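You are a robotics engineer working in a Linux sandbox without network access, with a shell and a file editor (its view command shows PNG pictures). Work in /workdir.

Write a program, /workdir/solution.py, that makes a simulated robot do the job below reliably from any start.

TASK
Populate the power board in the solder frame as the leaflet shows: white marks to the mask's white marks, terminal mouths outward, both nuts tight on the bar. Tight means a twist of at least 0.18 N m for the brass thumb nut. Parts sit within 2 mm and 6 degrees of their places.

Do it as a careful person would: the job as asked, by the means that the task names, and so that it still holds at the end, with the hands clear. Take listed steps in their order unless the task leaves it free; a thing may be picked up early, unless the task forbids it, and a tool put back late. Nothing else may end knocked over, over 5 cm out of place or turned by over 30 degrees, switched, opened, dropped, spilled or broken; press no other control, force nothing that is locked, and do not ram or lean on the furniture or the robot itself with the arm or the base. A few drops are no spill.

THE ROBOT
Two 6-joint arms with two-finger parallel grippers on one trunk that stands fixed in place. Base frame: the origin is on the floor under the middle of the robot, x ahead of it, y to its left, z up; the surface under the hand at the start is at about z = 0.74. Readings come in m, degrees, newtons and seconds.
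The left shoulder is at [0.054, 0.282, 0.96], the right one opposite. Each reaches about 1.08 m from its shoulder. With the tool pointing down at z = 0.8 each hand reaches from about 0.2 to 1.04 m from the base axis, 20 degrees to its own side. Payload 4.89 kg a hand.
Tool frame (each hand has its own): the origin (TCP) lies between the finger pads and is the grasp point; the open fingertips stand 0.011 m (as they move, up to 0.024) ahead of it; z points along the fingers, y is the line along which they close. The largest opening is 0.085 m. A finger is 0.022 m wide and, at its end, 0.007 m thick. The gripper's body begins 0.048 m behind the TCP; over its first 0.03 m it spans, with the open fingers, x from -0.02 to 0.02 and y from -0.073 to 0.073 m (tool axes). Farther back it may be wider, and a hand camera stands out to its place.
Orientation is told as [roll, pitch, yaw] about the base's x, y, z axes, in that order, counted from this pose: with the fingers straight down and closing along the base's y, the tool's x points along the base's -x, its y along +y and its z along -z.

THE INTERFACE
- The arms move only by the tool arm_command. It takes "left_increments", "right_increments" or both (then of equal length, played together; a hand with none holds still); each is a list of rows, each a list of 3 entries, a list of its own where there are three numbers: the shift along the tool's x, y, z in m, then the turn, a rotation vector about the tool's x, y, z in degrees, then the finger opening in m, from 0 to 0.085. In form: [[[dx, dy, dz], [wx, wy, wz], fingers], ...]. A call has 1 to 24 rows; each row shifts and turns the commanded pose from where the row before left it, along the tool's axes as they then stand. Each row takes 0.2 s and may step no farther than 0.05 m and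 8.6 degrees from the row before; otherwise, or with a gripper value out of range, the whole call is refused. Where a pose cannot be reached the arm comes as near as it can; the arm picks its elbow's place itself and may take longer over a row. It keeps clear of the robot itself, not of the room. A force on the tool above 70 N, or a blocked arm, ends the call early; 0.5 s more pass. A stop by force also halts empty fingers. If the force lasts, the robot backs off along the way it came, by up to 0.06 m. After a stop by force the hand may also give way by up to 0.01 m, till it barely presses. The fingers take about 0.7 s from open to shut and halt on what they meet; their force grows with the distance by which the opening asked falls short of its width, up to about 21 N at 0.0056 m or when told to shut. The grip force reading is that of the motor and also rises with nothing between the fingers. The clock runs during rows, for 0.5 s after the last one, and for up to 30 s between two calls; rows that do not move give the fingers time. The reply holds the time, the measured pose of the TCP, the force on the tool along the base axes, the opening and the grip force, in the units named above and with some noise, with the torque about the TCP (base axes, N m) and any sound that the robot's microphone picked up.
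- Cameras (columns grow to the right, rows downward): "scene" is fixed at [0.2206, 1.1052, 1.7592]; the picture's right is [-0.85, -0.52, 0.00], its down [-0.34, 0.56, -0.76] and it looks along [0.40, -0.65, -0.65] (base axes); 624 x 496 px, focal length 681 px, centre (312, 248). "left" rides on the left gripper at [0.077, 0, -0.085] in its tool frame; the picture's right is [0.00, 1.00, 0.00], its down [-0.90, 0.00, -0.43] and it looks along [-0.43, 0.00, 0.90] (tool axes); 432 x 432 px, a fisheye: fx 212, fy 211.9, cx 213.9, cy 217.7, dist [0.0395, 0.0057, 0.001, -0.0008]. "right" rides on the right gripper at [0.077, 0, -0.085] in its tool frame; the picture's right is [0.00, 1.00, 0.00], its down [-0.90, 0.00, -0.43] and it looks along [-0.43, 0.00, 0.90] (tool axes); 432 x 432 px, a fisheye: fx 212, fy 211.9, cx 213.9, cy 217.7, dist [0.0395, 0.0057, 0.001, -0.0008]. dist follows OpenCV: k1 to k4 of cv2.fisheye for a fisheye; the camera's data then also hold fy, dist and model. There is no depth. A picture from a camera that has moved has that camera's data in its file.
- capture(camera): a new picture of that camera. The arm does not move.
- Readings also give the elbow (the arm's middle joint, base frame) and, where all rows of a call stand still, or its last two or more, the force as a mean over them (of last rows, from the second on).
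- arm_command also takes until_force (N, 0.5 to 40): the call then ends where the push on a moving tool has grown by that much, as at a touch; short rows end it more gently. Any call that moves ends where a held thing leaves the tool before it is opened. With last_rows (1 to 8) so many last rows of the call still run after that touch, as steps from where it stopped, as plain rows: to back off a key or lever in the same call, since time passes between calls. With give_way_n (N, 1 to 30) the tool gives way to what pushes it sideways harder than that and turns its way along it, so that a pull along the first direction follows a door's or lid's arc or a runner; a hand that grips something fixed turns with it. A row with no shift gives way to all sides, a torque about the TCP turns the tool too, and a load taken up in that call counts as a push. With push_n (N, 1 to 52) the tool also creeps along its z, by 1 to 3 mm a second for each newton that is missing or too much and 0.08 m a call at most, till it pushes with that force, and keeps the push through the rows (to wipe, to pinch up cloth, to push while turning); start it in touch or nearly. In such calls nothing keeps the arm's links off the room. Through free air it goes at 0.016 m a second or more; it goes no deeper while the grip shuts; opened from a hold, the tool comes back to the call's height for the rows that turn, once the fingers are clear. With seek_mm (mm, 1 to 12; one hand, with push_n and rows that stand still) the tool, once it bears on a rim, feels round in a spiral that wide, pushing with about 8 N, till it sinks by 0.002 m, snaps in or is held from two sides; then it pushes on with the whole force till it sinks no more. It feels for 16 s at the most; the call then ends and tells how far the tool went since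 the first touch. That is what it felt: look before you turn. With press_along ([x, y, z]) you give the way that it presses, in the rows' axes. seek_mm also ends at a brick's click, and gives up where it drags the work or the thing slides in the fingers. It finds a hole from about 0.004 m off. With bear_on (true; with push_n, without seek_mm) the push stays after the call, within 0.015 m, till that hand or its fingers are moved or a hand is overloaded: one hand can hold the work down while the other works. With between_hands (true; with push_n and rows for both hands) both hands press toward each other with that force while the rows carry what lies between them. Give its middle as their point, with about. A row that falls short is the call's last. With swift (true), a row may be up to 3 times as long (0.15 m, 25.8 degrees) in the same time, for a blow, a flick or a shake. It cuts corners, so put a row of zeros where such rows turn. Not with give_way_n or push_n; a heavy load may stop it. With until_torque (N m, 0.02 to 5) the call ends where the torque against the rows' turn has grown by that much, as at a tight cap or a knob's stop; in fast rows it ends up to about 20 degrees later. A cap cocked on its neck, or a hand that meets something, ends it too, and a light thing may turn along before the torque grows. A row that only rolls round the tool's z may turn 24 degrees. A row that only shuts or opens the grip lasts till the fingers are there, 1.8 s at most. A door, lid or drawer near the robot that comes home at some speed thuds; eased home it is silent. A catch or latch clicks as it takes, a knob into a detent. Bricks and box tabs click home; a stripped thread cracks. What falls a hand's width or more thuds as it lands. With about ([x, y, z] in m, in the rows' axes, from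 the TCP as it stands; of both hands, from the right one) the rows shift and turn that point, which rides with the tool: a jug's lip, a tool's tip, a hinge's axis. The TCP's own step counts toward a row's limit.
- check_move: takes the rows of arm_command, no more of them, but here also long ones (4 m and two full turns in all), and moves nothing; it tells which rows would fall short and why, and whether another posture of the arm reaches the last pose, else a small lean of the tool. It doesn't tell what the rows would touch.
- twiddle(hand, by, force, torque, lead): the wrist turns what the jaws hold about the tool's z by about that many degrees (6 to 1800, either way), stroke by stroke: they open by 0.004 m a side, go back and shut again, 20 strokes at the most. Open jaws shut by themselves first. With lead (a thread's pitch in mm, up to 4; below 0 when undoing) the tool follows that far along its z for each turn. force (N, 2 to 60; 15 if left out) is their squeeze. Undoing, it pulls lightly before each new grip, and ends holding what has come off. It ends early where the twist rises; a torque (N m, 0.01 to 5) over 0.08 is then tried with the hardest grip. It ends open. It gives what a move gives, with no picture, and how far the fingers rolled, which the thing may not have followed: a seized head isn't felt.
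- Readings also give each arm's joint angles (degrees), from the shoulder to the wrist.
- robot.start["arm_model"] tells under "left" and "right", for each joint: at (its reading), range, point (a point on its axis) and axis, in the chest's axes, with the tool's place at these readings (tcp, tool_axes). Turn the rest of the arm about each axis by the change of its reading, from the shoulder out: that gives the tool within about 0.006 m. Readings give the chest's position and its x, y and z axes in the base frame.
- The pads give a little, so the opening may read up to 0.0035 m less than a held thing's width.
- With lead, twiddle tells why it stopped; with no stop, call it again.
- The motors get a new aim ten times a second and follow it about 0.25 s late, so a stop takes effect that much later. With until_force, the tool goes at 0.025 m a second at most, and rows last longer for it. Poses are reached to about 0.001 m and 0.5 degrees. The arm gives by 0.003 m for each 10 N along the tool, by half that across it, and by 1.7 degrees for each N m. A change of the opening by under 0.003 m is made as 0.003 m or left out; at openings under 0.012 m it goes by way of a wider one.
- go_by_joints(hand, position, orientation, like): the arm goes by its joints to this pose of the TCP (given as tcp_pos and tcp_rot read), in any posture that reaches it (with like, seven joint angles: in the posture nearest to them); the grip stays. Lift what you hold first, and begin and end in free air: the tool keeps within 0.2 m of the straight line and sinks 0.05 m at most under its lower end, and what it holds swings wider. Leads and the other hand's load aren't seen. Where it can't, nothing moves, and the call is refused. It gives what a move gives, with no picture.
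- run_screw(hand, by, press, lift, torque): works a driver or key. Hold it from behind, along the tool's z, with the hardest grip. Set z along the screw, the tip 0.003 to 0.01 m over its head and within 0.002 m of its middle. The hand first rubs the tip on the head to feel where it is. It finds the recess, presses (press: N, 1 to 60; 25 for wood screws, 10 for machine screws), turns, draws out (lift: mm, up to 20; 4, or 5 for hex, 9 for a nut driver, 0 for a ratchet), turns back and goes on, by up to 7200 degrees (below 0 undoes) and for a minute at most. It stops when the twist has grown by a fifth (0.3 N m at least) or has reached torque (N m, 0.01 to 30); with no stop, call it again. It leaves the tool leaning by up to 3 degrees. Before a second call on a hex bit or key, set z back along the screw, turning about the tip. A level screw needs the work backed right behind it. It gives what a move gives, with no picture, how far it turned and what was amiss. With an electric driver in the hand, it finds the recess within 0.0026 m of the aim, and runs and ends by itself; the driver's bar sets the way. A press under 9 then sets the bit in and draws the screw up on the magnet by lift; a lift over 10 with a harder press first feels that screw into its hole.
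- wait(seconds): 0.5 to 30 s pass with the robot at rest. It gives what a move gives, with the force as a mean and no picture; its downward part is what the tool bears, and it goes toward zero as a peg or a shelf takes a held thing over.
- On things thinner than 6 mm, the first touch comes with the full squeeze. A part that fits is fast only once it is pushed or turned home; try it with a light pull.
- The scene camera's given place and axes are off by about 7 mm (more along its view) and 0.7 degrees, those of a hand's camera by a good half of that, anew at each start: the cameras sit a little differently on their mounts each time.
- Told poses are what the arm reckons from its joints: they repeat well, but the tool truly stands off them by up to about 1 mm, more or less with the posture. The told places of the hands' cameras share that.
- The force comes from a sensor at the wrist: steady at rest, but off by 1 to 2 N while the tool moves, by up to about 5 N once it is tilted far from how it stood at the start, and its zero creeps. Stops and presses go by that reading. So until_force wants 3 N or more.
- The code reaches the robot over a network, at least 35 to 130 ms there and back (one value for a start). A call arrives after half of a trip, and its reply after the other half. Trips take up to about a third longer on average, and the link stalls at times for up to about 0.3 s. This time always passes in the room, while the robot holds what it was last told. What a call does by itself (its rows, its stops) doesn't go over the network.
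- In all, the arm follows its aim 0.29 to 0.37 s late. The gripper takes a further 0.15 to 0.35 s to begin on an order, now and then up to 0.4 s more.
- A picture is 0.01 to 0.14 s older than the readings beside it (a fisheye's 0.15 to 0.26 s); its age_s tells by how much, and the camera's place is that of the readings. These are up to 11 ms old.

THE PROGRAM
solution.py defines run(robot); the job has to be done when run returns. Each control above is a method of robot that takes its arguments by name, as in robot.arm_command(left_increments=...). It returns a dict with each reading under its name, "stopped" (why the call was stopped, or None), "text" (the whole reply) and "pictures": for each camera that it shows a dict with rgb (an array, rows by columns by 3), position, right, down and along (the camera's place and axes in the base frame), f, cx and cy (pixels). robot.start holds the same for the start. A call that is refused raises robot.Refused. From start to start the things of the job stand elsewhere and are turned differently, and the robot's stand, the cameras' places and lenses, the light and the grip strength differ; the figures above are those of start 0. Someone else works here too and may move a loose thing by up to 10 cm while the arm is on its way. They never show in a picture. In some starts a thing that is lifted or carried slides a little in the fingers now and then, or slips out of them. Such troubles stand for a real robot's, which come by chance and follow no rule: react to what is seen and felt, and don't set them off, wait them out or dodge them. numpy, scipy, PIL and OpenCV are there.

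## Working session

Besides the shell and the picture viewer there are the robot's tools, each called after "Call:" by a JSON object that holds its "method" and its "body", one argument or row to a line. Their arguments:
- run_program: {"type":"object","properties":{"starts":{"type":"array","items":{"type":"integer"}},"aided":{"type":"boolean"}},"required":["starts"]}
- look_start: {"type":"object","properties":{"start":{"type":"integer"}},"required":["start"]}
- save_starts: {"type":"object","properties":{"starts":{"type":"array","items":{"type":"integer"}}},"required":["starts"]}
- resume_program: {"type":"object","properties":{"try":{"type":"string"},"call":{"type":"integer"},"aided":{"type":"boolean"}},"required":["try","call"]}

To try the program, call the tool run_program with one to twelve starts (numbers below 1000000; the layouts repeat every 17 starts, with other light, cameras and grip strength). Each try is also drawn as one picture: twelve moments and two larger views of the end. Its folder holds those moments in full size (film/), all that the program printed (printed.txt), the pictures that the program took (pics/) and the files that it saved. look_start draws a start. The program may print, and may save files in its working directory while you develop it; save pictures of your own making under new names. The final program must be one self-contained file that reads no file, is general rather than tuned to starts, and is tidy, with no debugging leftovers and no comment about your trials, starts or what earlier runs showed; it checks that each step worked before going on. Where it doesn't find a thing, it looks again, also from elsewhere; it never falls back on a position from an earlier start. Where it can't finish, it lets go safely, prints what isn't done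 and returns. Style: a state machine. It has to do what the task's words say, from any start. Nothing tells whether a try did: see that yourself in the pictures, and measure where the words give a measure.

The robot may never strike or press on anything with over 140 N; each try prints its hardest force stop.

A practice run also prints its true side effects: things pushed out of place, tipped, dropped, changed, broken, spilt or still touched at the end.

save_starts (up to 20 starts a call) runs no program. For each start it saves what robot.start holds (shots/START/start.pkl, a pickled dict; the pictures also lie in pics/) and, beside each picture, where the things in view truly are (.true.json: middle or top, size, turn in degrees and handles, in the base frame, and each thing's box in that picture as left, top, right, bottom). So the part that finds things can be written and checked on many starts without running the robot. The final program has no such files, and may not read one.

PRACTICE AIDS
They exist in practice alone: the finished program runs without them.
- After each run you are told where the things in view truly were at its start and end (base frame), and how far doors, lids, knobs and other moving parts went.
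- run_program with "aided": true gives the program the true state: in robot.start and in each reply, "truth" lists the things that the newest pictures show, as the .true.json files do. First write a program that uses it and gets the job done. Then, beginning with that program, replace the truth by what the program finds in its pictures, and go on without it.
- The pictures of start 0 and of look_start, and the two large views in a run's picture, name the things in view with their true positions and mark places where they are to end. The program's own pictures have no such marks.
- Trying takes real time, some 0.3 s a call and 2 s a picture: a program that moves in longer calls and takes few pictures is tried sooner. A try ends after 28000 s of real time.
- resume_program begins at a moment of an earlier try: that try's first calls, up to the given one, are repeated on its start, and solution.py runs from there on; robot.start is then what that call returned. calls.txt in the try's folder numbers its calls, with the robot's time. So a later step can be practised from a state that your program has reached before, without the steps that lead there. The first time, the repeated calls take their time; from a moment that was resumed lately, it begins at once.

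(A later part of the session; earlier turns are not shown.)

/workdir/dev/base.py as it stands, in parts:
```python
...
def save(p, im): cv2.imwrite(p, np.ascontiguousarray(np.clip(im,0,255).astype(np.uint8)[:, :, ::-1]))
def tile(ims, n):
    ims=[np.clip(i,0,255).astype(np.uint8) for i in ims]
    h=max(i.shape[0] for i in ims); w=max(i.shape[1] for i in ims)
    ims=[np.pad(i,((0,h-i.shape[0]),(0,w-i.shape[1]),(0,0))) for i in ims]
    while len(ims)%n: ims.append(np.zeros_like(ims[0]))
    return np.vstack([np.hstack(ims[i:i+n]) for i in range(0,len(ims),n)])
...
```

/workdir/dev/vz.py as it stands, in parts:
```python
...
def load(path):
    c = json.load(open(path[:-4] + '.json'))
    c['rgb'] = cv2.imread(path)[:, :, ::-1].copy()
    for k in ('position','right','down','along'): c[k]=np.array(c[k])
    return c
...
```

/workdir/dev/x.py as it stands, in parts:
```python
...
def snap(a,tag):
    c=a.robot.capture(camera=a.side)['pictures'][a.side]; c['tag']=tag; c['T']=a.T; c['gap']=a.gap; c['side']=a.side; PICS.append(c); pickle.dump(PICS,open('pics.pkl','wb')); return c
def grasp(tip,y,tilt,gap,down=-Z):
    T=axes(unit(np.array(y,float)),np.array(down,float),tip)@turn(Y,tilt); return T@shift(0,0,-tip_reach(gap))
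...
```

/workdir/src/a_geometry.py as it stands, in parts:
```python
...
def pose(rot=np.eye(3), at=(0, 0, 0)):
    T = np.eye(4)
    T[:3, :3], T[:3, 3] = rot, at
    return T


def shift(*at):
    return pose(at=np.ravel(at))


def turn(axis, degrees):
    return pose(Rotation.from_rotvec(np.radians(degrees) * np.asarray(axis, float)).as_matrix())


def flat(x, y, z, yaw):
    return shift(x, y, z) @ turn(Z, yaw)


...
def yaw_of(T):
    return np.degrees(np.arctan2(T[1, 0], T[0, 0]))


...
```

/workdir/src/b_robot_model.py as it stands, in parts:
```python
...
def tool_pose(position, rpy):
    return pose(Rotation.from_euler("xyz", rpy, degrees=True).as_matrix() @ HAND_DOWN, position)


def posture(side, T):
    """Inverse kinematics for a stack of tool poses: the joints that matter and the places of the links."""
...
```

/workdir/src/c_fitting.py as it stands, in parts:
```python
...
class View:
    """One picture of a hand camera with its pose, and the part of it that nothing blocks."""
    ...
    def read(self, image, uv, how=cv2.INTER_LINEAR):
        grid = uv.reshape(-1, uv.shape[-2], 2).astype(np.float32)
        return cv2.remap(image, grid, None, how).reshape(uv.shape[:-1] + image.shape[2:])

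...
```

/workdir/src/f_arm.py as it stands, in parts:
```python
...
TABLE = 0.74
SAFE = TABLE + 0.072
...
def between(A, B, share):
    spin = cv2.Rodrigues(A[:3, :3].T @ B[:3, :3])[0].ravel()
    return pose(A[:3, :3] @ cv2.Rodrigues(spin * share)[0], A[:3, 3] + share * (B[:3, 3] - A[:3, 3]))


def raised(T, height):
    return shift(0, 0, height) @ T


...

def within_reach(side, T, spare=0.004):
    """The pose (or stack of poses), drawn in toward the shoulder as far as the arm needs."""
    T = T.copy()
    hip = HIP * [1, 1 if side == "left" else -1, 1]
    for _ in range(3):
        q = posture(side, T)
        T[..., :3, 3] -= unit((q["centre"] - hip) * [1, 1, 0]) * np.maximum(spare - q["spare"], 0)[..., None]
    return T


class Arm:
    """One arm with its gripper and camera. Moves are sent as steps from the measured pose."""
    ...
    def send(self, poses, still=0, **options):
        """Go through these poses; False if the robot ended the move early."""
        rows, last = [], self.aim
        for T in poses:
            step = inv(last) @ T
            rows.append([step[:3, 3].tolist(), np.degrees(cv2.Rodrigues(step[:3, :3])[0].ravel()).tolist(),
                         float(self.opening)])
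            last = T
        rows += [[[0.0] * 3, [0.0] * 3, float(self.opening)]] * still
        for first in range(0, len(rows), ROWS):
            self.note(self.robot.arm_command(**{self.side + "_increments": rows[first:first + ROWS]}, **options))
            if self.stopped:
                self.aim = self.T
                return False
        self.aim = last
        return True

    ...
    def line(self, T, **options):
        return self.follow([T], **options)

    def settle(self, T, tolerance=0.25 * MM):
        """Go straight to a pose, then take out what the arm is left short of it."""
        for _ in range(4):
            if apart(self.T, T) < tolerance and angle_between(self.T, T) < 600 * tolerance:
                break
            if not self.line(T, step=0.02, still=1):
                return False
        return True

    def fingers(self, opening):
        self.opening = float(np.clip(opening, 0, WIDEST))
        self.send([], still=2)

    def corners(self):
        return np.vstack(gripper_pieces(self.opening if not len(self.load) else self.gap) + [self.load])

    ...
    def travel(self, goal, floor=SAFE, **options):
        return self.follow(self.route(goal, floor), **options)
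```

Call:
{"method": "resume_program", "body": {
  "try": "009_start0",
  "call": 137
}}

```text
start 0: the program ran to its end; ended at 436 s after 16 calls; force stops 0; side effects: none; picture: runs/010_start0/film.png
truly, at the start (base frame, m): solder frame middle [0.895, 0.1, 0.769], turned -90.0 degrees; blue transformer middle [0.774, 0.28, 0.756], turned 3.0 degrees; large black capacitor middle [1.028, 0.22, 0.753], turned -20.0 degrees; large black capacitor middle [0.854, -0.14, 0.755], turned 88.0 degrees; upright copper choke middle [0.686, -0.014, 0.757], turned 98.0 degrees; red film capacitor middle [0.688, -0.09, 0.746], turned 99.0 degrees; red film capacitor middle [0.689, 0.496, 0.746], turned -1.0 degrees; purple capacitor middle [1.006, 0.13, 0.749], turned -106.0 degrees; purple capacitor middle [0.713, 0.142, 0.749], turned 148.0 degrees; black relay middle [0.78, 0.521, 0.753], turned 84.0 degrees; black relay middle [0.673, -0.204, 0.753], turned -149.0 degrees; grey terminal block middle [0.693, 0.169, 0.747], turned 85.0 degrees; grey terminal block middle [0.716, -0.344, 0.747], turned 84.0 degrees; bare power board middle [0.962, 0.515, 0.757], turned -155.0 degrees; brown placement mask middle [0.94, -0.222, 0.757], turned -91.0 degrees; blue hold-down bar middle [0.752, 0.111, 0.747], turned -91.0 degrees
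truly, at the end (base frame, m): solder frame middle [0.895, 0.1, 0.769], turned -90.0 degrees; blue transformer middle [0.894, 0.171, 0.767], turned -90.0 degrees; large black capacitor middle [1.028, 0.22, 0.753], turned -20.0 degrees; large black capacitor middle [0.846, -0.14, 0.752], turned 87.0 degrees; upright copper choke middle [0.686, -0.014, 0.757], turned 98.0 degrees; red film capacitor middle [0.688, -0.09, 0.746], turned 99.0 degrees; red film capacitor middle [0.689, 0.496, 0.746], turned -1.0 degrees; purple capacitor middle [1.006, 0.13, 0.749], turned -106.0 degrees; purple capacitor middle [0.713, 0.142, 0.749], turned 148.0 degrees; black relay middle [0.851, 0.126, 0.759], turned -90.0 degrees; black relay middle [0.673, -0.204, 0.753], turned -149.0 degrees; grey terminal block middle [0.693, 0.169, 0.747], turned 85.0 degrees; grey terminal block middle [0.716, -0.344, 0.747], turned 84.0 degrees; bare power board middle [0.895, 0.1, 0.765], turned -90.0 degrees; brown placement mask middle [0.895, 0.1, 0.77], turned -90.0 degrees; blue hold-down bar middle [0.85, 0.1, 0.78], turned -90.0 degrees
e tool's z of: [200.0, -150.0]
chest position: [-0.0002, -0.0001, 0.96]
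chest axes: [[1.0, 0.0, 0.0], [0.0, 1.0, 0.0], [0.0, 0.0, 1.0]]
stopped in row 6 (left hand): the torque grew by the amount asked; the commanded pose is now the measured one
more left [851.3 228.4 817.6] e [0. 0. 0.] [-0.   0.  -0.3] f [ 0.4 -0.6  0. ] t [ 0.16 -0.02  0.11] gap 25.6  []
more left [851.3 228.3 817.6] e [ 0.  -0.1  0. ] [-0.   0.  -0.5] f [ 0.3 -1.6 -0.4] t [ 0.16 -0.01  0.09] gap 25.6  []
more left [851.3 228.3 817.6] e [ 0.  -0.1  0. ] [-0.   0.  -0.3] f [-0.5 -0.1  0.1] t [ 0.05 -0.04  0.14] gap 25.6  []
more left [851.3 228.3 817.6] e [ 0.  -0.1  0. ] [-0.   0.  -0.5] f [ 0.1 -0.4  0.4] t [0.14 0.01 0.07] gap 26.0  []
more left [851.3 228.2 817.6] e [ 0.  -0.2  0. ] [-0.1  0.  -0.5] f [-0.4  0.   0.6] t [ 0.12 -0.03  0.13] gap 26.0  []
more left [851.3 228.2 817.6] e [ 0.  -0.2  0. ] [-0.1  0.  -0.2] f [ 0.6 -1.   0. ] t [0.14 0.02 0.08] gap 26.0  []
more left [851.3 228.2 817.6] e [ 0.  -0.2  0. ] [-0.1  0.1 -0.3] f [-0.5 -0.9 -0.5] t [ 0.01 -0.08  0.08] gap 26.0  []
more left [851.3 228.2 817.6] e [ 0.  -0.2  0. ] [-0.1  0.1 -0.5] f [-0.5 -0.5  0. ] t [ 0.05 -0.03  0.05] gap 26.0  []
nut z 45.12 0.768595041322314
clock: 435.7
left_tcp_pos: [0.8509, 0.2283, 0.8177]
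left_tcp_rot: [0.1, -0.1, -116.3]
left_contact_force: [-0.4, -0.9, 0.1]
left_mean force: [-0.23, -0.63, 0.31]
left_wrist_torque: [0.14, -0.06, -0.01]
left_finger_gap: 0.0393
left_grip_force: 0.1
left_joint angles: [4.1, 53.5, 0.0, 59.5, 113.0, 89.9, -112.2]
left_elbow: [0.4001, 0.3889, 1.213]
right_tcp_pos: [0.6006, -0.4499, 0.9505]
right_tcp_rot: [0.0, -0.2, -0.2]
right_contact_force: [1.2, 0.0, 0.2]
right_mean force: [1.1, 0.08, 0.03]
right_wrist_torque: [0.01, 0.17, 0.0]
right_finger_gap: 0.0264
right_grip_force: 0.1
right_joint angles: [-17.5, 10.6, 0.0, 107.6, 118.4, 90.0, -17.3]
right_elbow: [0.1371, -0.4371, 1.378]
chest position: [-0.0002, -0.0001, 0.96]
chest axes: [[1.0, 0.0, 0.0], [0.0, 1.0, 0.0], [0.0, 0.0, 1.0]]
fingers rolled: 360.0
strokes: 7
dict_keys(['stopped', 'text', 'clock', 'left_tcp_pos', 'left_tcp_rot', 'left_contact_force', 'left_mean force', 'left_wrist_torque', 'left_finger_gap', 'left_grip_force', 'left_joint angles', 'left_elbow', 'right_tcp_pos', 'right_tcp_rot', 'right_contact_force', 'right_mean force', 'right_wrist_torque', 'right_finger_gap', 'right_grip_force', 'right_joint angles', 'right_elbow', 'chest position', 'chest axes', 'fingers rolled', 'strokes', 'pictures'])
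```

```bash
cd /workdir; cat runs/010_start0/printed.txt | cut -c1-330 | grep -v "^right_\|^chest"
```

```text
dict_keys(['stopped', 'text', 'clock', 'left_tcp_pos', 'left_tcp_rot', 'left_contact_force', 'left_mean force', 'left_wrist_torque', 'left_finger_gap', 'left_grip_force', 'left_joint angles', 'left_elbow', 'right_tcp_pos', 'right_tcp_rot', 'right_contact_force', 'right_mean force', 'right_wrist_torque', 'right_finger_gap', 'righ
clock: 362.4
left_tcp_pos: [0.8511, 0.2284, 0.8175]
left_tcp_rot: [-0.4, 1.5, 0.7]
left_contact_force: [-0.2, -1.0, -0.2]
left_mean force: [-0.17, -0.7, 0.0]
left_wrist_torque: [0.16, -0.05, -0.02]
left_finger_gap: 0.0384
left_grip_force: 0.0
left_joint angles: [4.0, 54.3, 0.0, 57.7, 110.5, 89.5, 4.7]
left_elbow: [0.4041, 0.389, 1.208]
fingers rolled: 720.0
strokes: 6
nut z 47.26 0.6974789915966386
shut left [851.1 228.3 817.9] e [-0.6 -0.2  0.1] [-0.4  0.2  0.1] f [-2.6  0.   0.5] t [ 0.1   0.07 -0.02] gap 26.0  []
turn left [851.3 228.6 817.7] e [-0.4  0.1 -0.1] [ 0.3  0.4 -0.2] f [-0.1 -0.4 -0.3] t [ 0.13 -0.01  0.01] gap 25.6  []
turn left [851.3 228.4 817.6] e [0. 0. 0.] [0. 0. 0.] f [-0.1 -0.3  0.1] t [ 0.08  0.01 -0.01] gap 25.2 stopped in row 6 (left hand): the torque grew by the amount asked; the commanded pose is now the measured one []
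clock: 373.0
left_tcp_pos: [0.8513, 0.2284, 0.8176]
left_tcp_rot: [-0.2, 0.2, 20.2]
left_contact_force: [-0.1, -0.3, 0.1]
left_wrist_torque: [0.08, 0.01, -0.01]
left_finger_gap: 0.0252
left_grip_force: 21.0
left_joint angles: [4.1, 53.6, 0.0, 59.4, 112.9, 89.7, 24.3]
left_elbow: [0.4013, 0.3891, 1.2121]
left joints allow a turn about the tool's z of: [200.0, -150.0]
stopped in row 6 (left hand): the torque grew by the amount asked; the commanded pose is now the measured one
more left [851.3 228.4 817.6] e [0. 0. 0.] [-0.   0.  -0.3] f [ 0.4 -0.6  0. ] t [ 0.16 -0.02  0.11] gap 25.6  []
more left [851.3 228.3 817.6] e [ 0.  -0.1  0. ] [-0.   0.  -0.5] f [ 0.3 -1.6 -0.4] t [ 0.16 -0.01  0.09] gap 25.6  []
more left [851.3 228.3 817.6] e [ 0.  -0.1  0. ] [-0.   0.  -0.3] f [-0.5 -0.1  0.1] t [ 0.05 -0.04  0.14] gap 25.6  []
more left [851.3 228.3 817.6] e [ 0.  -0.1  0. ] [-0.   0.  -0.5] f [ 0.1 -0.4  0.4] t [0.14 0.01 0.07] gap 26.0  []
more left [851.3 228.2 817.6] e [ 0.  -0.2  0. ] [-0.1  0.  -0.5] f [-0.4  0.   0.6] t [ 0.12 -0.03  0.13] gap 26.0  []
more left [851.3 228.2 817.6] e [ 0.  -0.2  0. ] [-0.1  0.  -0.2] f [ 0.6 -1.   0. ] t [0.14 0.02 0.08] gap 26.0  []
more left [851.3 228.2 817.6] e [ 0.  -0.2  0. ] [-0.1  0.1 -0.3] f [-0.5 -0.9 -0.5] t [ 0.01 -0.08  0.08] gap 26.0  []
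more left [851.3 228.2 817.6] e [ 0.  -0.2  0. ] [-0.1  0.1 -0.5] f [-0.5 -0.5  0. ] t [ 0.05 -0.03  0.05] gap 26.0  []
nut z 45.12 0.768595041322314
clock: 435.7
left_tcp_pos: [0.8509, 0.2283, 0.8177]
left_tcp_rot: [0.1, -0.1, -116.3]
left_contact_force: [-0.4, -0.9, 0.1]
left_mean force: [-0.23, -0.63, 0.31]
left_wrist_torque: [0.14, -0.06, -0.01]
left_finger_gap: 0.0393
left_grip_force: 0.1
left_joint angles: [4.1, 53.5, 0.0, 59.5, 113.0, 89.9, -112.2]
left_elbow: [0.4001, 0.3889, 1.213]
fingers rolled: 360.0
strokes: 7
dict_keys(['stopped', 'text', 'clock', 'left_tcp_pos', 'left_tcp_rot', 'left_contact_force', 'left_mean force', 'left_wrist_torque', 'left_finger_gap', 'left_grip_force', 'left_joint angles', 'left_elbow', 'right_tcp_pos', 'right_tcp_rot', 'right_contact_force', 'right_mean force', 'right_wrist_torque', 'right_finger_gap', 'righ
```

```bash
cd /workdir; cat > dev/exp5.py <<'E'
exec(open('/workdir/dev/x.py').read())
def run(robot):
    L,R=Arm(robot,'left'),Arm(robot,'right')
    G=Tf@shift(-.128,-.044,.0473)@grasp([0,0,.0045],[-1,0,0],0,.026)
    L.opening=0.036
    for sw,tq in [(4,.1),(4,.2),(4,.25),(4,.3),(4,.4),(4,.5),(4,.7),(1,.2),(1,.3),(1,.4),(8,.3),(8,.5),(8,.7)]:
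        L.aim=L.T; L.line(G@turn(Z,-80)); L.fingers(0); g=L.gap; T=L.T
        ok=L.line(G@turn(Z,-80+23.5*sw),swing=sw,until_torque=tq)
        print(sw,tq,'gap %.1f -> %.1f'%(g*1000,L.gap*1000),'turned %.1f'%yaw_of(inv(T)@L.T),L.torque,L.force,(L.stopped or '')[:70])
        L.fingers(0.036)
    snap(L,'end')
E
echo "exec(open('/workdir/dev/exp5.py').read())" > solution.py
```

```text
(no output)
```

Call:
{"method": "resume_program", "body": {
  "try": "009_start0",
  "call": 137
}}

```text
start 0: the program ran to its end; ended at 493 s after 53 calls; force stops 0; side effects: none; picture: runs/011_start0/film.png
truly, at the start (base frame, m): solder frame middle [0.895, 0.1, 0.769], turned -90.0 degrees; blue transformer middle [0.774, 0.28, 0.756], turned 3.0 degrees; large black capacitor middle [1.028, 0.22, 0.753], turned -20.0 degrees; large black capacitor middle [0.854, -0.14, 0.755], turned 88.0 degrees; upright copper choke middle [0.686, -0.014, 0.757], turned 98.0 degrees; red film capacitor middle [0.688, -0.09, 0.746], turned 99.0 degrees; red film capacitor middle [0.689, 0.496, 0.746], turned -1.0 degrees; purple capacitor middle [1.006, 0.13, 0.749], turned -106.0 degrees; purple capacitor middle [0.713, 0.142, 0.749], turned 148.0 degrees; black relay middle [0.78, 0.521, 0.753], turned 84.0 degrees; black relay middle [0.673, -0.204, 0.753], turned -149.0 degrees; grey terminal block middle [0.693, 0.169, 0.747], turned 85.0 degrees; grey terminal block middle [0.716, -0.344, 0.747], turned 84.0 degrees; bare power board middle [0.962, 0.515, 0.757], turned -155.0 degrees; brown placement mask middle [0.94, -0.222, 0.757], turned -91.0 degrees; blue hold-down bar middle [0.752, 0.111, 0.747], turned -91.0 degrees
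truly, at the end (base frame, m): solder frame middle [0.896, 0.1, 0.769], turned -90.0 degrees; blue transformer middle [0.896, 0.172, 0.767], turned -90.0 degrees; large black capacitor middle [1.028, 0.22, 0.753], turned -20.0 degrees; large black capacitor middle [0.846, -0.14, 0.752], turned 87.0 degrees; upright copper choke middle [0.686, -0.014, 0.757], turned 98.0 degrees; red film capacitor middle [0.688, -0.09, 0.746], turned 99.0 degrees; red film capacitor middle [0.689, 0.496, 0.746], turned -1.0 degrees; purple capacitor middle [1.006, 0.13, 0.749], turned -106.0 degrees; purple capacitor middle [0.713, 0.142, 0.749], turned 148.0 degrees; black relay middle [0.853, 0.126, 0.759], turned -90.0 degrees; black relay middle [0.673, -0.204, 0.753], turned -149.0 degrees; grey terminal block middle [0.693, 0.169, 0.747], turned 85.0 degrees; grey terminal block middle [0.716, -0.344, 0.747], turned 84.0 degrees; bare power board middle [0.896, 0.101, 0.765], turned -90.0 degrees; brown placement mask middle [0.896, 0.1, 0.77], turned -90.0 degrees; blue hold-down bar middle [0.851, 0.101, 0.78], turned -91.0 degrees
4 0.1 gap 26.0 -> 26.0 turned 21.8 [ 0.09  0.   -0.1 ] [ 0.  -0.2 -0.2] stopped in row 7 (left hand): the torque grew by the amount asked; the
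4 0.2 gap 26.0 -> 25.2 turned 22.8 [ 0.13  0.01 -0.15] [-0.3 -0.7  0. ] stopped in row 7 (left hand): the torque grew by the amount asked; the
4 0.25 gap 25.6 -> 25.2 turned 29.2 [ 0.07 -0.02 -0.07] [-0.6 -0.3 -0.1] stopped in row 9 (left hand): the torque grew by the amount asked; the
4 0.3 gap 25.2 -> 25.6 turned 93.7 [0.09 0.03 0.23] [ 0.2 -0.8  0. ] 
4 0.4 gap 25.2 -> 25.2 turned 93.4 [0.12 0.05 0.2 ] [ 0.5 -1.2  0.3] 
4 0.5 gap 25.2 -> 25.2 turned 93.5 [0.13 0.   0.18] [-0.1 -0.9  0.1] 
4 0.7 gap 25.2 -> 25.2 turned 93.9 [ 0.1  -0.12  0.15] [ 1.4 -4.3 -0.1] 
1 0.2 gap 25.2 -> 25.2 turned 4.2 [ 0.03  0.   -0.15] [ 0.   0.  -0.2] stopped in row 6 (left hand): the torque grew by the amount asked; the
1 0.3 gap 25.2 -> 26.0 turned 23.3 [0.05 0.05 0.06] [-5.   1.4  1.2] 
1 0.4 gap 25.6 -> 26.0 turned 23.1 [0.06 0.09 0.06] [-4.7  0.5  0.1] 
8 0.3 gap 25.6 -> 25.6 turned -91.7 [-0.02  0.03 -0.2 ] [-1.5 -7.2 -0.1] 
8 0.5 gap 25.6 -> 25.6 turned -91.0 [ 0.01  0.07 -0.19] [-1.6 -9.8 -0.3] 
8 0.7 gap 25.6 -> 25.6 turned -90.5 [-0.01  0.08 -0.21] [-6.1 -8.7  1.1]
```

```bash
cd /workdir
cat > /tmp/a.py <<'E'
exec(open('/workdir/dev/base.py').read())
def truth(s):
    d={}
    for cam in ('scene','left','right'):
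        for t in json.load(open(f'/workdir/shots/{s}/pics/000_{cam}.true.json'))['things']: d[(t['name'],tuple(t['centre']))]=t
    return list(d.values())
for s in range(17):
    if s==3: continue
    t=truth(s); f=[x for x in t if 'frame' in x['name']][0]; F=flat(*f['centre'][:2],.74,f['yaw'])
    out=[]
    for u in (-.128,.128):
        G=F@shift(u,-.044,.09)@pose(HAND_DOWN); out.append('%4.0f'%(1000*max(posture(sd,G)['spare'] for sd in SIDES)))
    o2=[]
    for u,v in ((-80,43),(-43,43),(0,44),(43,43),(80,43),(-70,0),(-30,0),(0,0),(38,0),(76,0),(-75,-44),(-26,-44),(26,-44),(75,-44)):
        G=F@shift(u*MM,v*MM,.07)@pose(HAND_DOWN); sp=[posture(sd,G)['spare'] for sd in SIDES]; o2.append('%4.0f/%4.0f'%(1000*sp[0],1000*sp[1]))
    print(s,f['centre'][:2],f['yaw'],'nuts',*out,'|',*o2)
    print('      ',[(x['name'].split()[-1],x['centre'][:2],x['yaw'],x['tilt']) for x in t if any(k in x['name'] for k in('board','mask','bar','nut'))])
E
python3 /tmp/a.py
```

```text
0 [0.895, 0.1] -90.0 nuts  105   36 |   11/-142    1/-122  -14/-100  -29/ -78  -43/ -61   50/-101   38/ -79   28/ -62   13/ -43   -3/ -24   94/ -68   78/ -40   58/ -11   38/  14
       [('board', [0.962, 0.515], -155.0, 0), ('mask', [0.94, -0.222], -91.0, 0), ('bar', [0.752, 0.111], -91.0, 0)]
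1 [0.842, 0.17] -85.0 nuts  181   78 |   87/-138   76/-118   60/ -96   44/ -74   28/ -56  126/ -97  112/ -75  101/ -58   86/ -39   69/ -20  169/ -65  152/ -36  131/  -7  108/  18
       [('board', [0.939, 0.482], -98.0, 0), ('mask', [0.905, -0.154], -90.0, 0), ('bar', [0.714, 0.143], -91.0, 0)]
2 [0.87, 0.119] -100.0 nuts  113   65 |   26/-139   22/-113   14/ -84    7/ -55   -2/ -31   68/-101   63/ -73   58/ -52   50/ -26   41/  -1  112/ -75  106/ -39   96/  -2   84/  32
       [('board', [0.9, 0.469], 93.0, 0), ('mask', [0.975, -0.286], 117.0, 0), ('bar', [0.739, 0.117], -91.0, 0)]
4 [0.895, 0.15] -90.0 nuts  116   34 |   23/-171   15/-150    2/-127  -11/-103  -24/ -84   63/-131   53/-107   44/ -90   32/ -69   18/ -49  107/ -99   94/ -69   77/ -39   59/ -12
       [('board', [0.969, 0.483], -74.0, 0), ('mask', [0.994, -0.165], -118.0, 0), ('bar', [0.767, 0.177], -90.0, 0)]
5 [0.9, 0.058] -97.0 nuts   75   61 |  -16/-128  -24/-106  -36/ -81  -47/ -56  -59/ -36   24/ -89   15/ -63    7/ -45   -4/ -23  -17/  -2   68/ -58   57/ -26   41/   6   24/  35
       [('board', [0.93, 0.389], -89.0, 0), ('mask', [0.944, -0.259], -88.0, 0), ('bar', [0.769, 0.099], -88.0, 0)]
6 [0.86, 0.178] 105.0 nuts  -25  103 |   76/  -9   98/ -22  123/ -37  146/ -55  164/ -71   47/ -54   70/ -67   86/ -78  106/ -92  124/-108    8/ -94   35/-110   61/-128   84/-148
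       [('board', [0.992, 0.493], -172.0, 0), ('mask', [0.914, -0.13], -87.0, 0), ('bar', [0.71, 0.15], -90.0, 0)]
7 [0.872, 0.061] -86.0 nuts  125   67 |   29/ -98   14/ -80   -5/ -62  -25/ -43  -43/ -29   65/ -56   48/ -36   34/ -22   15/  -6   -4/   9  107/ -21   85/   5   60/  29   34/  50
       [('board', [0.925, 0.434], 128.0, 0), ('mask', [0.929, -0.362], -164.0, 0), ('bar', [0.738, 0.084], -97.0, 0)]
8 [0.845, 0.05] -90.0 nuts  140  103 |   44/ -73   32/ -53   14/ -31   -4/ -10  -21/   6   82/ -31   66/  -9   54/   7   37/  26   19/  43  125/   2  105/  30   82/  58   58/  82
       [('board', [0.921, 0.424], 76.0, 0), ('mask', [0.944, -0.327], 128.0, 0), ('bar', [0.704, 0.052], -99.0, 0)]
9 [0.867, 0.106] -75.0 nuts  161   31 |   64/-110   45/ -97   20/ -84   -5/ -71  -27/ -62   96/ -66   73/ -52   56/ -42   33/ -31    9/ -21  135/ -27  107/  -9   75/   8   43/  22
       [('board', [0.959, 0.472], 90.0, 0), ('mask', [0.943, -0.237], 2.0, 0), ('bar', [0.712, 0.123], -91.0, 0)]
10 [0.894, 0.09] -90.0 nuts  104   42 |   10/-136   -1/-116  -16/ -94  -32/ -72  -47/ -55   48/ -95   35/ -72   25/ -56   10/ -37   -6/ -19   92/ -62   75/ -33   55/  -5   34/  20
       [('board', [1.091, 0.489], 143.0, 0), ('mask', [0.932, -0.249], -99.0, 0), ('bar', [0.782, 0.063], -92.0, 0)]
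11 [0.895, 0.186] 87.0 nuts  -26   27 |   75/ -27   86/ -50   98/ -77  106/-106  112/-131   37/ -68   48/ -92   55/-111   62/-135   68/-160   -7/-101    6/-130   17/-161   24/-193
       [('board', [0.941, 0.547], 8.0, 0), ('mask', [0.93, -0.272], -123.0, 0), ('bar', [0.71, 0.15], -90.0, 0)]
12 [0.837, 0.062] -90.0 nuts  151  105 |   56/ -73   43/ -52   26/ -31    9/  -9   -8/   8   93/ -32   79/  -9   66/   7   50/  27   32/  45  137/   1  117/  30   95/  59   71/  84
       [('board', [0.963, 0.463], 57.0, 0), ('mask', [0.972, -0.24], -12.0, 0), ('bar', [0.715, 0.12], -85.0, 0)]
13 [0.862, -0.024] -92.0 nuts   94  119 |   -2/ -50  -16/ -31  -35/ -12  -53/   8  -71/  23   35/  -8   18/  13    5/  27  -13/  45  -32/  61   77/  26   56/  53   31/  79    6/ 101
       [('board', [0.97, 0.335], 84.0, 0), ('mask', [0.885, -0.3], -90.0, 0), ('bar', [0.736, -0.006], -93.0, 0)]
14 [0.865, 0.073] -77.0 nuts  150   51 |   53/ -91   34/ -77    9/ -64  -15/ -51  -38/ -42   85/ -47   63/ -32   45/ -22   22/ -11   -2/  -1  125/  -8   96/  10   64/  28   32/  41
       [('board', [0.886, 0.367], -82.0, 0), ('mask', [0.944, -0.244], -173.0, 0), ('bar', [0.71, 0.1], -90.0, 0)]
15 [0.88, 0.051] -87.0 nuts  112   65 |   16/-100    2/ -82  -17/ -64  -36/ -45  -54/ -31   52/ -58   36/ -38   22/ -24    4/  -8  -15/   8   95/ -23   74/   2   49/  27   23/  48
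       [('board', [0.966, 0.356], -98.0, 0), ('mask', [1.032, -0.267], 42.0, 0), ('bar', [0.733, 0.058], 89.0, 0)]
16 [0.84, -0.027] -93.0 nuts  112  142 |   16/ -30    2/ -11  -17/  10  -36/  30  -53/  46   52/  11   36/  33   23/  48    5/  67  -14/  84   95/  45   74/  73   49/ 100   24/ 123
       [('board', [1.012, 0.329], 6.0, 0), ('mask', [0.94, -0.361], 169.0, 0), ('bar', [0.69, -0.029], 91.0, 0)]
```

```bash
cd /workdir; cat > /tmp/a.py <<'E'
exec(open('/workdir/dev/base.py').read())
ims=[]
for s in (1,2,5,6,10,11,14,16):
    st=pickle.load(open(f'shots/{s}/start.pkl','rb'))
    for c in ('left','right'):
        im=st['pictures'][c]['rgb'].copy(); cv2.putText(im,f'{s} {c}',(5,15),0,0.5,(255,255,0),1); ims.append(im)
    print(s,st['left_tcp_pos'],st['right_tcp_pos'],st['chest position'],st['chest axes'][0],st['pictures']['left']['f'])
save('v/a.png',tile(ims,4))
E
python3 /tmp/a.py
```

```text
1 [0.5821, 0.4629, 1.0718] [0.5479, -0.1182, 1.0453] [0.0, 0.0, 0.9598] [1.0, -0.0004, 0.0] 212.0
2 [0.5594, 0.2534, 1.0642] [0.6019, -0.2412, 1.0246] [-0.0, -0.0, 0.9599] [1.0, -0.0004, 0.0] 212.0
5 [0.617, 0.2793, 1.0815] [0.5781, -0.2159, 1.0011] [-0.0, -0.0002, 0.9599] [1.0, -0.0004, 0.0] 212.0
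6 [0.6498, 0.4223, 1.0786] [0.5546, -0.0828, 1.018] [0.0001, 0.0, 0.9601] [1.0, -0.0004, 0.0] 212.0
10 [0.6017, 0.3124, 1.05] [0.5252, -0.1946, 1.0865] [0.0, -0.0, 0.96] [1.0, 0.0, 0.0] 212.0
11 [0.5364, 0.3382, 1.0508] [0.5514, -0.0995, 1.0383] [-0.0001, 0.0001, 0.9599] [1.0, -0.0004, 0.0] 212.0
14 [0.579, 0.2897, 1.0666] [0.6203, -0.2146, 1.0063] [-0.0001, 0.0, 0.9598] [1.0, -0.0004, 0.0] 212.0
16 [0.5509, 0.1019, 1.0604] [0.5049, -0.3234, 1.0796] [-0.0, 0.0, 0.96] [1.0, 0.0, 0.0] 212.0
```

View /workdir/v/a.png

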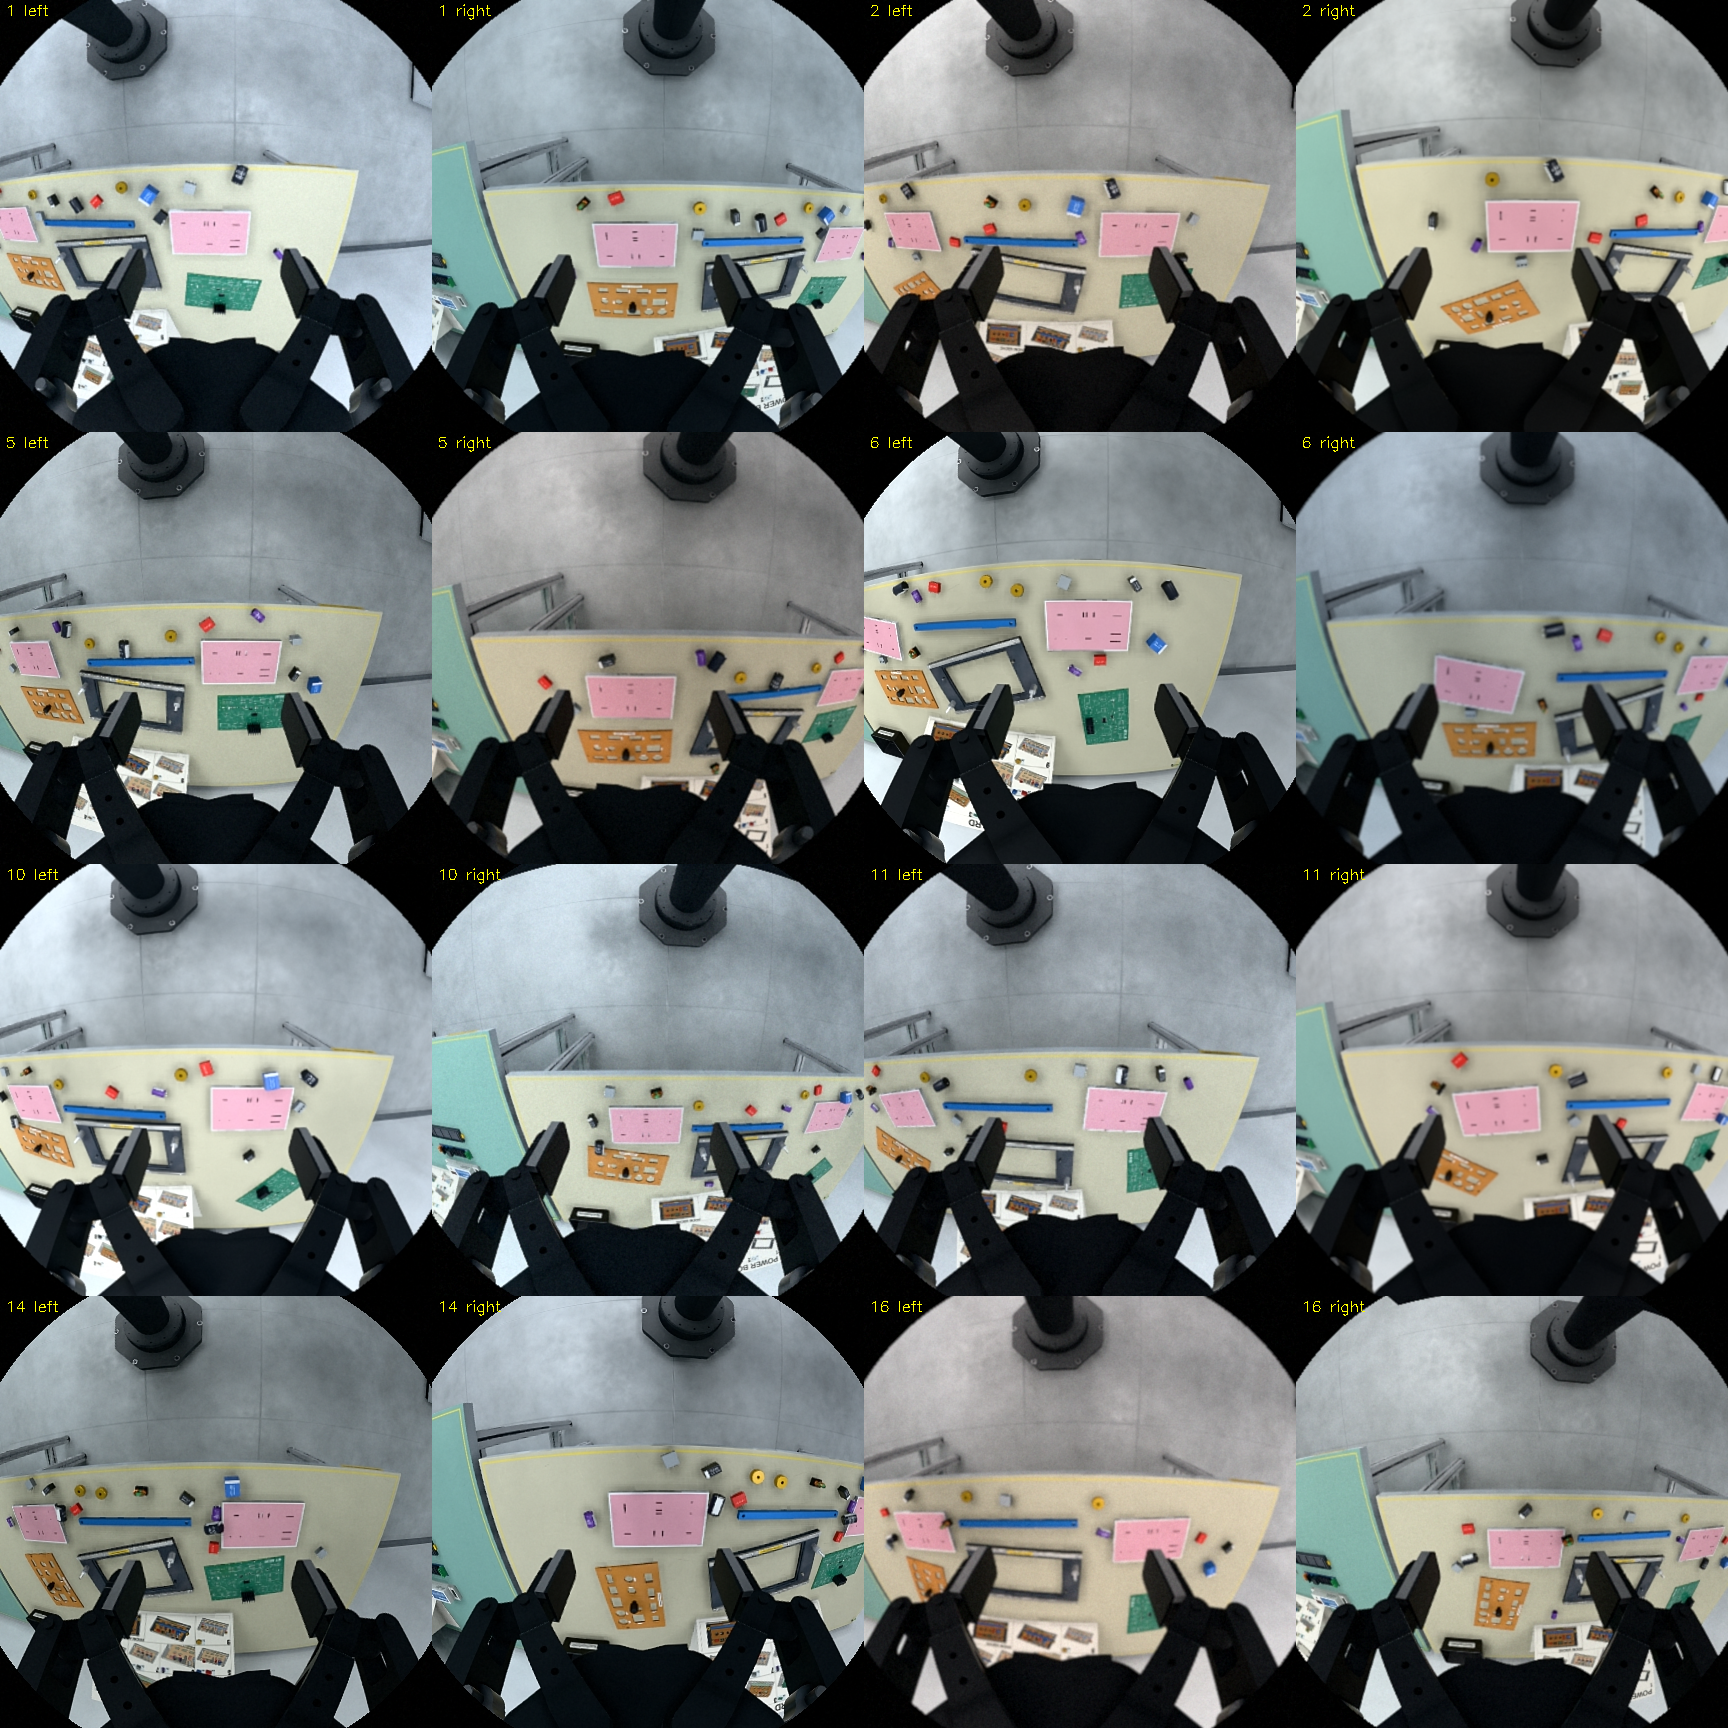

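```bash
cd /workdir; python3 - <<'E'
exec(open('/workdir/dev/base.py').read())
for s in (0,1,2,5,6,10,11,14,16):
    st=pickle.load(open(f'shots/{s}/start.pkl','rb'))
    for c in SIDES:
        T=tool_pose(st[c+'_tcp_pos'],st[c+'_tcp_rot']); v=View(st['pictures'][c]); l=inv(T)@v.told
        print(s,c,l[:3,3]*1000,l[:3,2],v.focal,v.middle)
E
python3 - <<'E'
s=open('/workdir/src/f_arm.py').read()
s=s.replace('''        self.aim = last
''','''        self.aim = between(last, self.T, 0.7)
''')
i=s.index('    def settle'); j=s.index('    def fingers')
s=s[:i]+s[j:]
s=s.replace('''def within_reach''','''def gaze(target, yaw, tilt, distance):
    """The tool pose from which its camera has the target just clear of the fingers."""
    camera = (turn(Z, yaw) @ turn(Y, -tilt))[:3, :3] @ HAND_DOWN @ LENS_AXES
    return pose(camera, target - distance * camera @ [0, -0.12, 0.993]) @ inv(pose(LENS_AXES, LENS))


def within_reach''')
open('/workdir/src/f_arm.py','w').write(s)
E
cat > dev/exp6.py <<'E'
exec(open('/workdir/dev/x.py').read())
OUT=[]; TR={}
def cap(a,tag):
    r=a.robot.capture(camera=a.side); c=r['pictures'][a.side]; c.update(tag=tag,T=a.T,gap=a.gap,side=a.side); OUT.append(c)
    for t in r.get('truth',[]): TR[(t['name'],tuple(np.round(t['centre'],2)))]=t
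def run(robot):
    A=[Arm(robot,s) for s in SIDES]
    for t in robot.start['truth']: TR[(t['name'],tuple(np.round(t['centre'],2)))]=t
    for a,sg,ys in zip(A,(1,-1),((.62,.4,.18),(-.48,-.26,-.04))):
        a.travel(tool_pose([.55,.48*sg,1.0],[0,0,0]))
    for a,sg,ys in zip(A,(1,-1),((.62,.4,.18),(-.48,-.26,-.04))):
        for x,yy in ((.72,ys),(.96,ys[::-1])):
            for y in yy:
                a.travel(within_reach(a.side,gaze(np.array([x,y,TABLE]),0,0 if x<.8 else 5,.27),0.01),still=1); cap(a,'survey')
        f=[t for t in TR.values() if 'frame' in t['name']][0]; F=np.array(f['centre'])*[1,1,0]+TABLE*Z
        for yaw,tilt,d in ((0,30,.19),(-60,10,.19),(-120,0,.2),(0,-15,.24),(60,10,.19),(120,0,.2)):
            T=gaze(F+[0,.04*sg,0],yaw,tilt,d); T=within_reach(a.side,raised(T,max(0,SAFE+.01-put(T,a.corners())[:,2].min())),0.01)
            a.travel(T,still=1); cap(a,'cal')
        a.travel(tool_pose([.55,.48*sg,1.0],[0,0,0]))
    pickle.dump((OUT,list(TR.values())),open('survey.pkl','wb'))
E
echo "exec(open('/workdir/dev/exp6.py').read())" > solution.py
```

```text
0 left [ 76.3   0.3 -85.1] [-0.43   0.     0.903] [212.  211.9] [213.9 217.7]
0 right [ 76.899  -0.534 -85.7  ] [-0.43   0.     0.903] [212.  211.9] [213.9 217.7]
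1 left [ 76.7   0.4 -84.9] [-0.43  -0.     0.903] [212.  211.9] [213.9 217.7]
1 right [ 76.85   -0.2   -85.734] [-0.43  -0.001  0.903] [212.  211.9] [213.9 217.7]
2 left [ 79.1   0.  -83.7] [-0.43  -0.001  0.903] [212.  211.9] [213.9 217.7]
2 right [ 76.5    -0.234 -85.3  ] [-0.43  -0.001  0.903] [212.  211.9] [213.9 217.7]
5 left [ 77.3  -0.2 -84.8] [-0.431 -0.001  0.902] [212.  211.9] [213.9 217.7]
5 right [ 77.001   0.466 -85.4  ] [-0.431 -0.001  0.902] [212.  211.9] [213.9 217.7]
6 left [ 76.4   0.1 -85.1] [-0.43  -0.001  0.903] [212.  211.9] [213.9 217.7]
6 right [ 77.299  -0.435 -85.7  ] [-0.43   0.     0.903] [212.  211.9] [213.9 217.7]
10 left [ 77.248   0.235 -84.665] [-0.432  0.     0.902] [212.  211.9] [213.9 217.7]
10 right [ 76.449   0.2   -85.167] [-0.431  0.     0.902] [212.  211.9] [213.9 217.7]
11 left [ 77.5   0.1 -84.8] [-0.431 -0.002  0.902] [212.  211.9] [213.9 217.7]
11 right [ 76.5     0.066 -85.   ] [-0.431 -0.     0.902] [212.  211.9] [213.9 217.7]
14 left [ 76.8   0.4 -85.1] [-0.43  -0.001  0.903] [212.  211.9] [213.9 217.7]
14 right [ 76.8     0.066 -85.2  ] [-0.43  -0.001  0.903] [212.  211.9] [213.9 217.7]
16 left [ 77.1     0.052 -84.7  ] [-0.429 -0.     0.903] [212.  211.9] [213.9 217.7]
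16 right [ 76.4     0.115 -85.1  ] [-0.429 -0.     0.903] [212.  211.9] [213.9 217.7]
```

Call:
{"method": "run_program", "body": {
  "starts": [0,1,2,3],
  "aided": true
}}

```text
start 0: the program ran to its end; ended at 79 s after 52 calls; force stops 0; side effects: none; picture: runs/012_start0/film.png
truly, at the start (base frame, m): solder frame middle [0.895, 0.1, 0.769], turned -90.0 degrees; blue transformer middle [0.774, 0.28, 0.756], turned 3.0 degrees; large black capacitor middle [1.028, 0.22, 0.753], turned -20.0 degrees; large black capacitor middle [0.854, -0.14, 0.755], turned 88.0 degrees; upright copper choke middle [0.686, -0.014, 0.757], turned 98.0 degrees; red film capacitor middle [0.688, -0.09, 0.746], turned 99.0 degrees; red film capacitor middle [0.689, 0.496, 0.746], turned -1.0 degrees; purple capacitor middle [1.006, 0.13, 0.749], turned -106.0 degrees; purple capacitor middle [0.713, 0.142, 0.749], turned 148.0 degrees; black relay middle [0.78, 0.521, 0.753], turned 84.0 degrees; black relay middle [0.673, -0.204, 0.753], turned -149.0 degrees; grey terminal block middle [0.693, 0.169, 0.747], turned 85.0 degrees; grey terminal block middle [0.716, -0.344, 0.747], turned 84.0 degrees; bare power board middle [0.962, 0.515, 0.757], turned -155.0 degrees; brown placement mask middle [0.94, -0.222, 0.757], turned -91.0 degrees; blue hold-down bar middle [0.752, 0.111, 0.747], turned -91.0 degrees
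truly, at the end (base frame, m): solder frame middle [0.895, 0.1, 0.769], turned -90.0 degrees; blue transformer middle [0.774, 0.28, 0.756], turned 3.0 degrees; large black capacitor middle [1.028, 0.22, 0.753], turned -20.0 degrees; large black capacitor middle [0.854, -0.14, 0.755], turned 88.0 degrees; upright copper choke middle [0.686, -0.014, 0.757], turned 98.0 degrees; red film capacitor middle [0.688, -0.09, 0.746], turned 99.0 degrees; red film capacitor middle [0.689, 0.496, 0.746], turned -1.0 degrees; purple capacitor middle [1.006, 0.13, 0.749], turned -106.0 degrees; purple capacitor middle [0.713, 0.142, 0.749], turned 148.0 degrees; black relay middle [0.78, 0.521, 0.753], turned 84.0 degrees; black relay middle [0.673, -0.204, 0.753], turned -149.0 degrees; grey terminal block middle [0.693, 0.169, 0.747], turned 85.0 degrees; grey terminal block middle [0.716, -0.344, 0.747], turned 84.0 degrees; bare power board middle [0.962, 0.515, 0.757], turned -155.0 degrees; brown placement mask middle [0.94, -0.222, 0.757], turned -91.0 degrees; blue hold-down bar middle [0.752, 0.111, 0.747], turned -91.0 degrees

start 1: the program ran to its end; ended at 78 s after 52 calls; force stops 0; side effects: none; picture: runs/012_start1/film.png
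truly, at the start (base frame, m): solder frame middle [0.842, 0.17, 0.769], turned -85.0 degrees; blue transformer middle [0.644, 0.328, 0.756], turned 141.0 degrees; large black capacitor middle [0.606, 0.514, 0.753], turned 71.0 degrees; large black capacitor middle [0.662, 0.135, 0.753], turned 113.0 degrees; upright copper choke middle [0.619, -0.242, 0.757], turned 131.0 degrees; red film capacitor middle [0.613, -0.175, 0.746], turned -70.0 degrees; red film capacitor middle [0.66, 0.193, 0.746], turned 126.0 degrees; purple capacitor middle [0.805, -0.299, 0.749], turned 89.0 degrees; purple capacitor middle [0.801, 0.621, 0.749], turned -51.0 degrees; black relay middle [0.7, 0.347, 0.747], turned -42.0 degrees; black relay middle [0.648, 0.067, 0.753], turned -165.0 degrees; grey terminal block middle [0.631, 0.414, 0.747], turned 72.0 degrees; grey terminal block middle [0.69, -0.007, 0.747], turned 86.0 degrees; bare power board middle [0.939, 0.482, 0.757], turned -98.0 degrees; brown placement mask middle [0.905, -0.154, 0.757], turned -90.0 degrees; blue hold-down bar middle [0.714, 0.143, 0.747], turned -91.0 degrees
truly, at the end (base frame, m): solder frame middle [0.842, 0.17, 0.769], turned -85.0 degrees; blue transformer middle [0.644, 0.328, 0.756], turned 141.0 degrees; large black capacitor middle [0.606, 0.514, 0.753], turned 71.0 degrees; large black capacitor middle [0.662, 0.135, 0.753], turned 113.0 degrees; upright copper choke middle [0.619, -0.242, 0.757], turned 131.0 degrees; red film capacitor middle [0.613, -0.175, 0.746], turned -70.0 degrees; red film capacitor middle [0.66, 0.193, 0.746], turned 126.0 degrees; purple capacitor middle [0.801, 0.621, 0.749], turned -51.0 degrees; black relay middle [0.7, 0.347, 0.747], turned -42.0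 degrees; black relay middle [0.648, 0.067, 0.753], turned -165.0 degrees; grey terminal block middle [0.631, 0.414, 0.747], turned 72.0 degrees; grey terminal block middle [0.69, -0.007, 0.747], turned 86.0 degrees; bare power board middle [0.939, 0.482, 0.757], turned -98.0 degrees; brown placement mask middle [0.905, -0.154, 0.757], turned -90.0 degrees; blue hold-down bar middle [0.714, 0.143, 0.747], turned -91.0 degrees; brass thumb nut middle [0.627, 0.265, 0.748], turned 68.0 degrees

start 2: the program ran to its end; ended at 76 s after 52 calls; force stops 0; side effects: none; picture: runs/012_start2/film.png
truly, at the start (base frame, m): solder frame middle [0.87, 0.119, 0.769], turned -100.0 degrees; blue transformer middle [0.648, 0.249, 0.756], turned 162.0 degrees; large black capacitor middle [0.614, 0.321, 0.753], turned 115.0 degrees; large black capacitor middle [0.609, -0.155, 0.753], turned 120.0 degrees; upright copper choke middle [0.64, 0.07, 0.757], turned 54.0 degrees; red film capacitor middle [0.746, -0.053, 0.746], turned 78.0 degrees; red film capacitor middle [0.705, 0.053, 0.746], turned 106.0 degrees; purple capacitor middle [0.763, -0.302, 0.749], turned -119.0 degrees; purple capacitor middle [0.724, 0.259, 0.749], turned -63.0 degrees; black relay middle [0.78, 0.506, 0.753], turned 90.0 degrees; black relay middle [0.702, -0.383, 0.753], turned 170.0 degrees; grey terminal block middle [0.68, 0.518, 0.747], turned -23.0 degrees; grey terminal block middle [0.802, -0.209, 0.747], turned -80.0 degrees; bare power board middle [0.9, 0.469, 0.757], turned 93.0 degrees; brown placement mask middle [0.975, -0.286, 0.757], turned 117.0 degrees; blue hold-down bar middle [0.739, 0.117, 0.747], turned -91.0 degrees
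truly, at the end (base frame, m): solder frame middle [0.87, 0.119, 0.769], turned -100.0 degrees; blue transformer middle [0.648, 0.249, 0.756], turned 162.0 degrees; large black capacitor middle [0.614, 0.321, 0.753], turned 115.0 degrees; large black capacitor middle [0.609, -0.155, 0.753], turned 120.0 degrees; upright copper choke middle [0.64, 0.07, 0.757], turned 54.0 degrees; red film capacitor middle [0.746, -0.053, 0.746], turned 78.0 degrees; red film capacitor middle [0.705, 0.053, 0.746], turned 106.0 degrees; purple capacitor middle [0.724, 0.259, 0.749], turned -63.0 degrees; black relay middle [0.78, 0.506, 0.753], turned 90.0 degrees; black relay middle [0.702, -0.383, 0.753], turned 170.0 degrees; grey terminal block middle [0.68, 0.518, 0.747], turned -23.0 degrees; grey terminal block middle [0.802, -0.209, 0.747], turned -80.0 degrees; bare power board middle [0.9, 0.469, 0.757], turned 93.0 degrees; brown placement mask middle [0.975, -0.286, 0.757], turned 117.0 degrees; blue hold-down bar middle [0.739, 0.117, 0.747], turned -91.0 degrees; brass thumb nut middle [0.648, 0.144, 0.748], turned -48.0 degrees

start 3: the simulator could not run this start; take another
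```

```bash
ls -la /workdir/runs/*/survey.pkl
```

```text
-rw-r--r-- 1 agent agent 13455178 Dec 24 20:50 /workdir/runs/012_start0/survey.pkl
-rw-r--r-- 1 agent agent 13455178 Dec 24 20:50 /workdir/runs/012_start1/survey.pkl
-rw-r--r-- 1 agent agent 13455012 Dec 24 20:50 /workdir/runs/012_start2/survey.pkl
```

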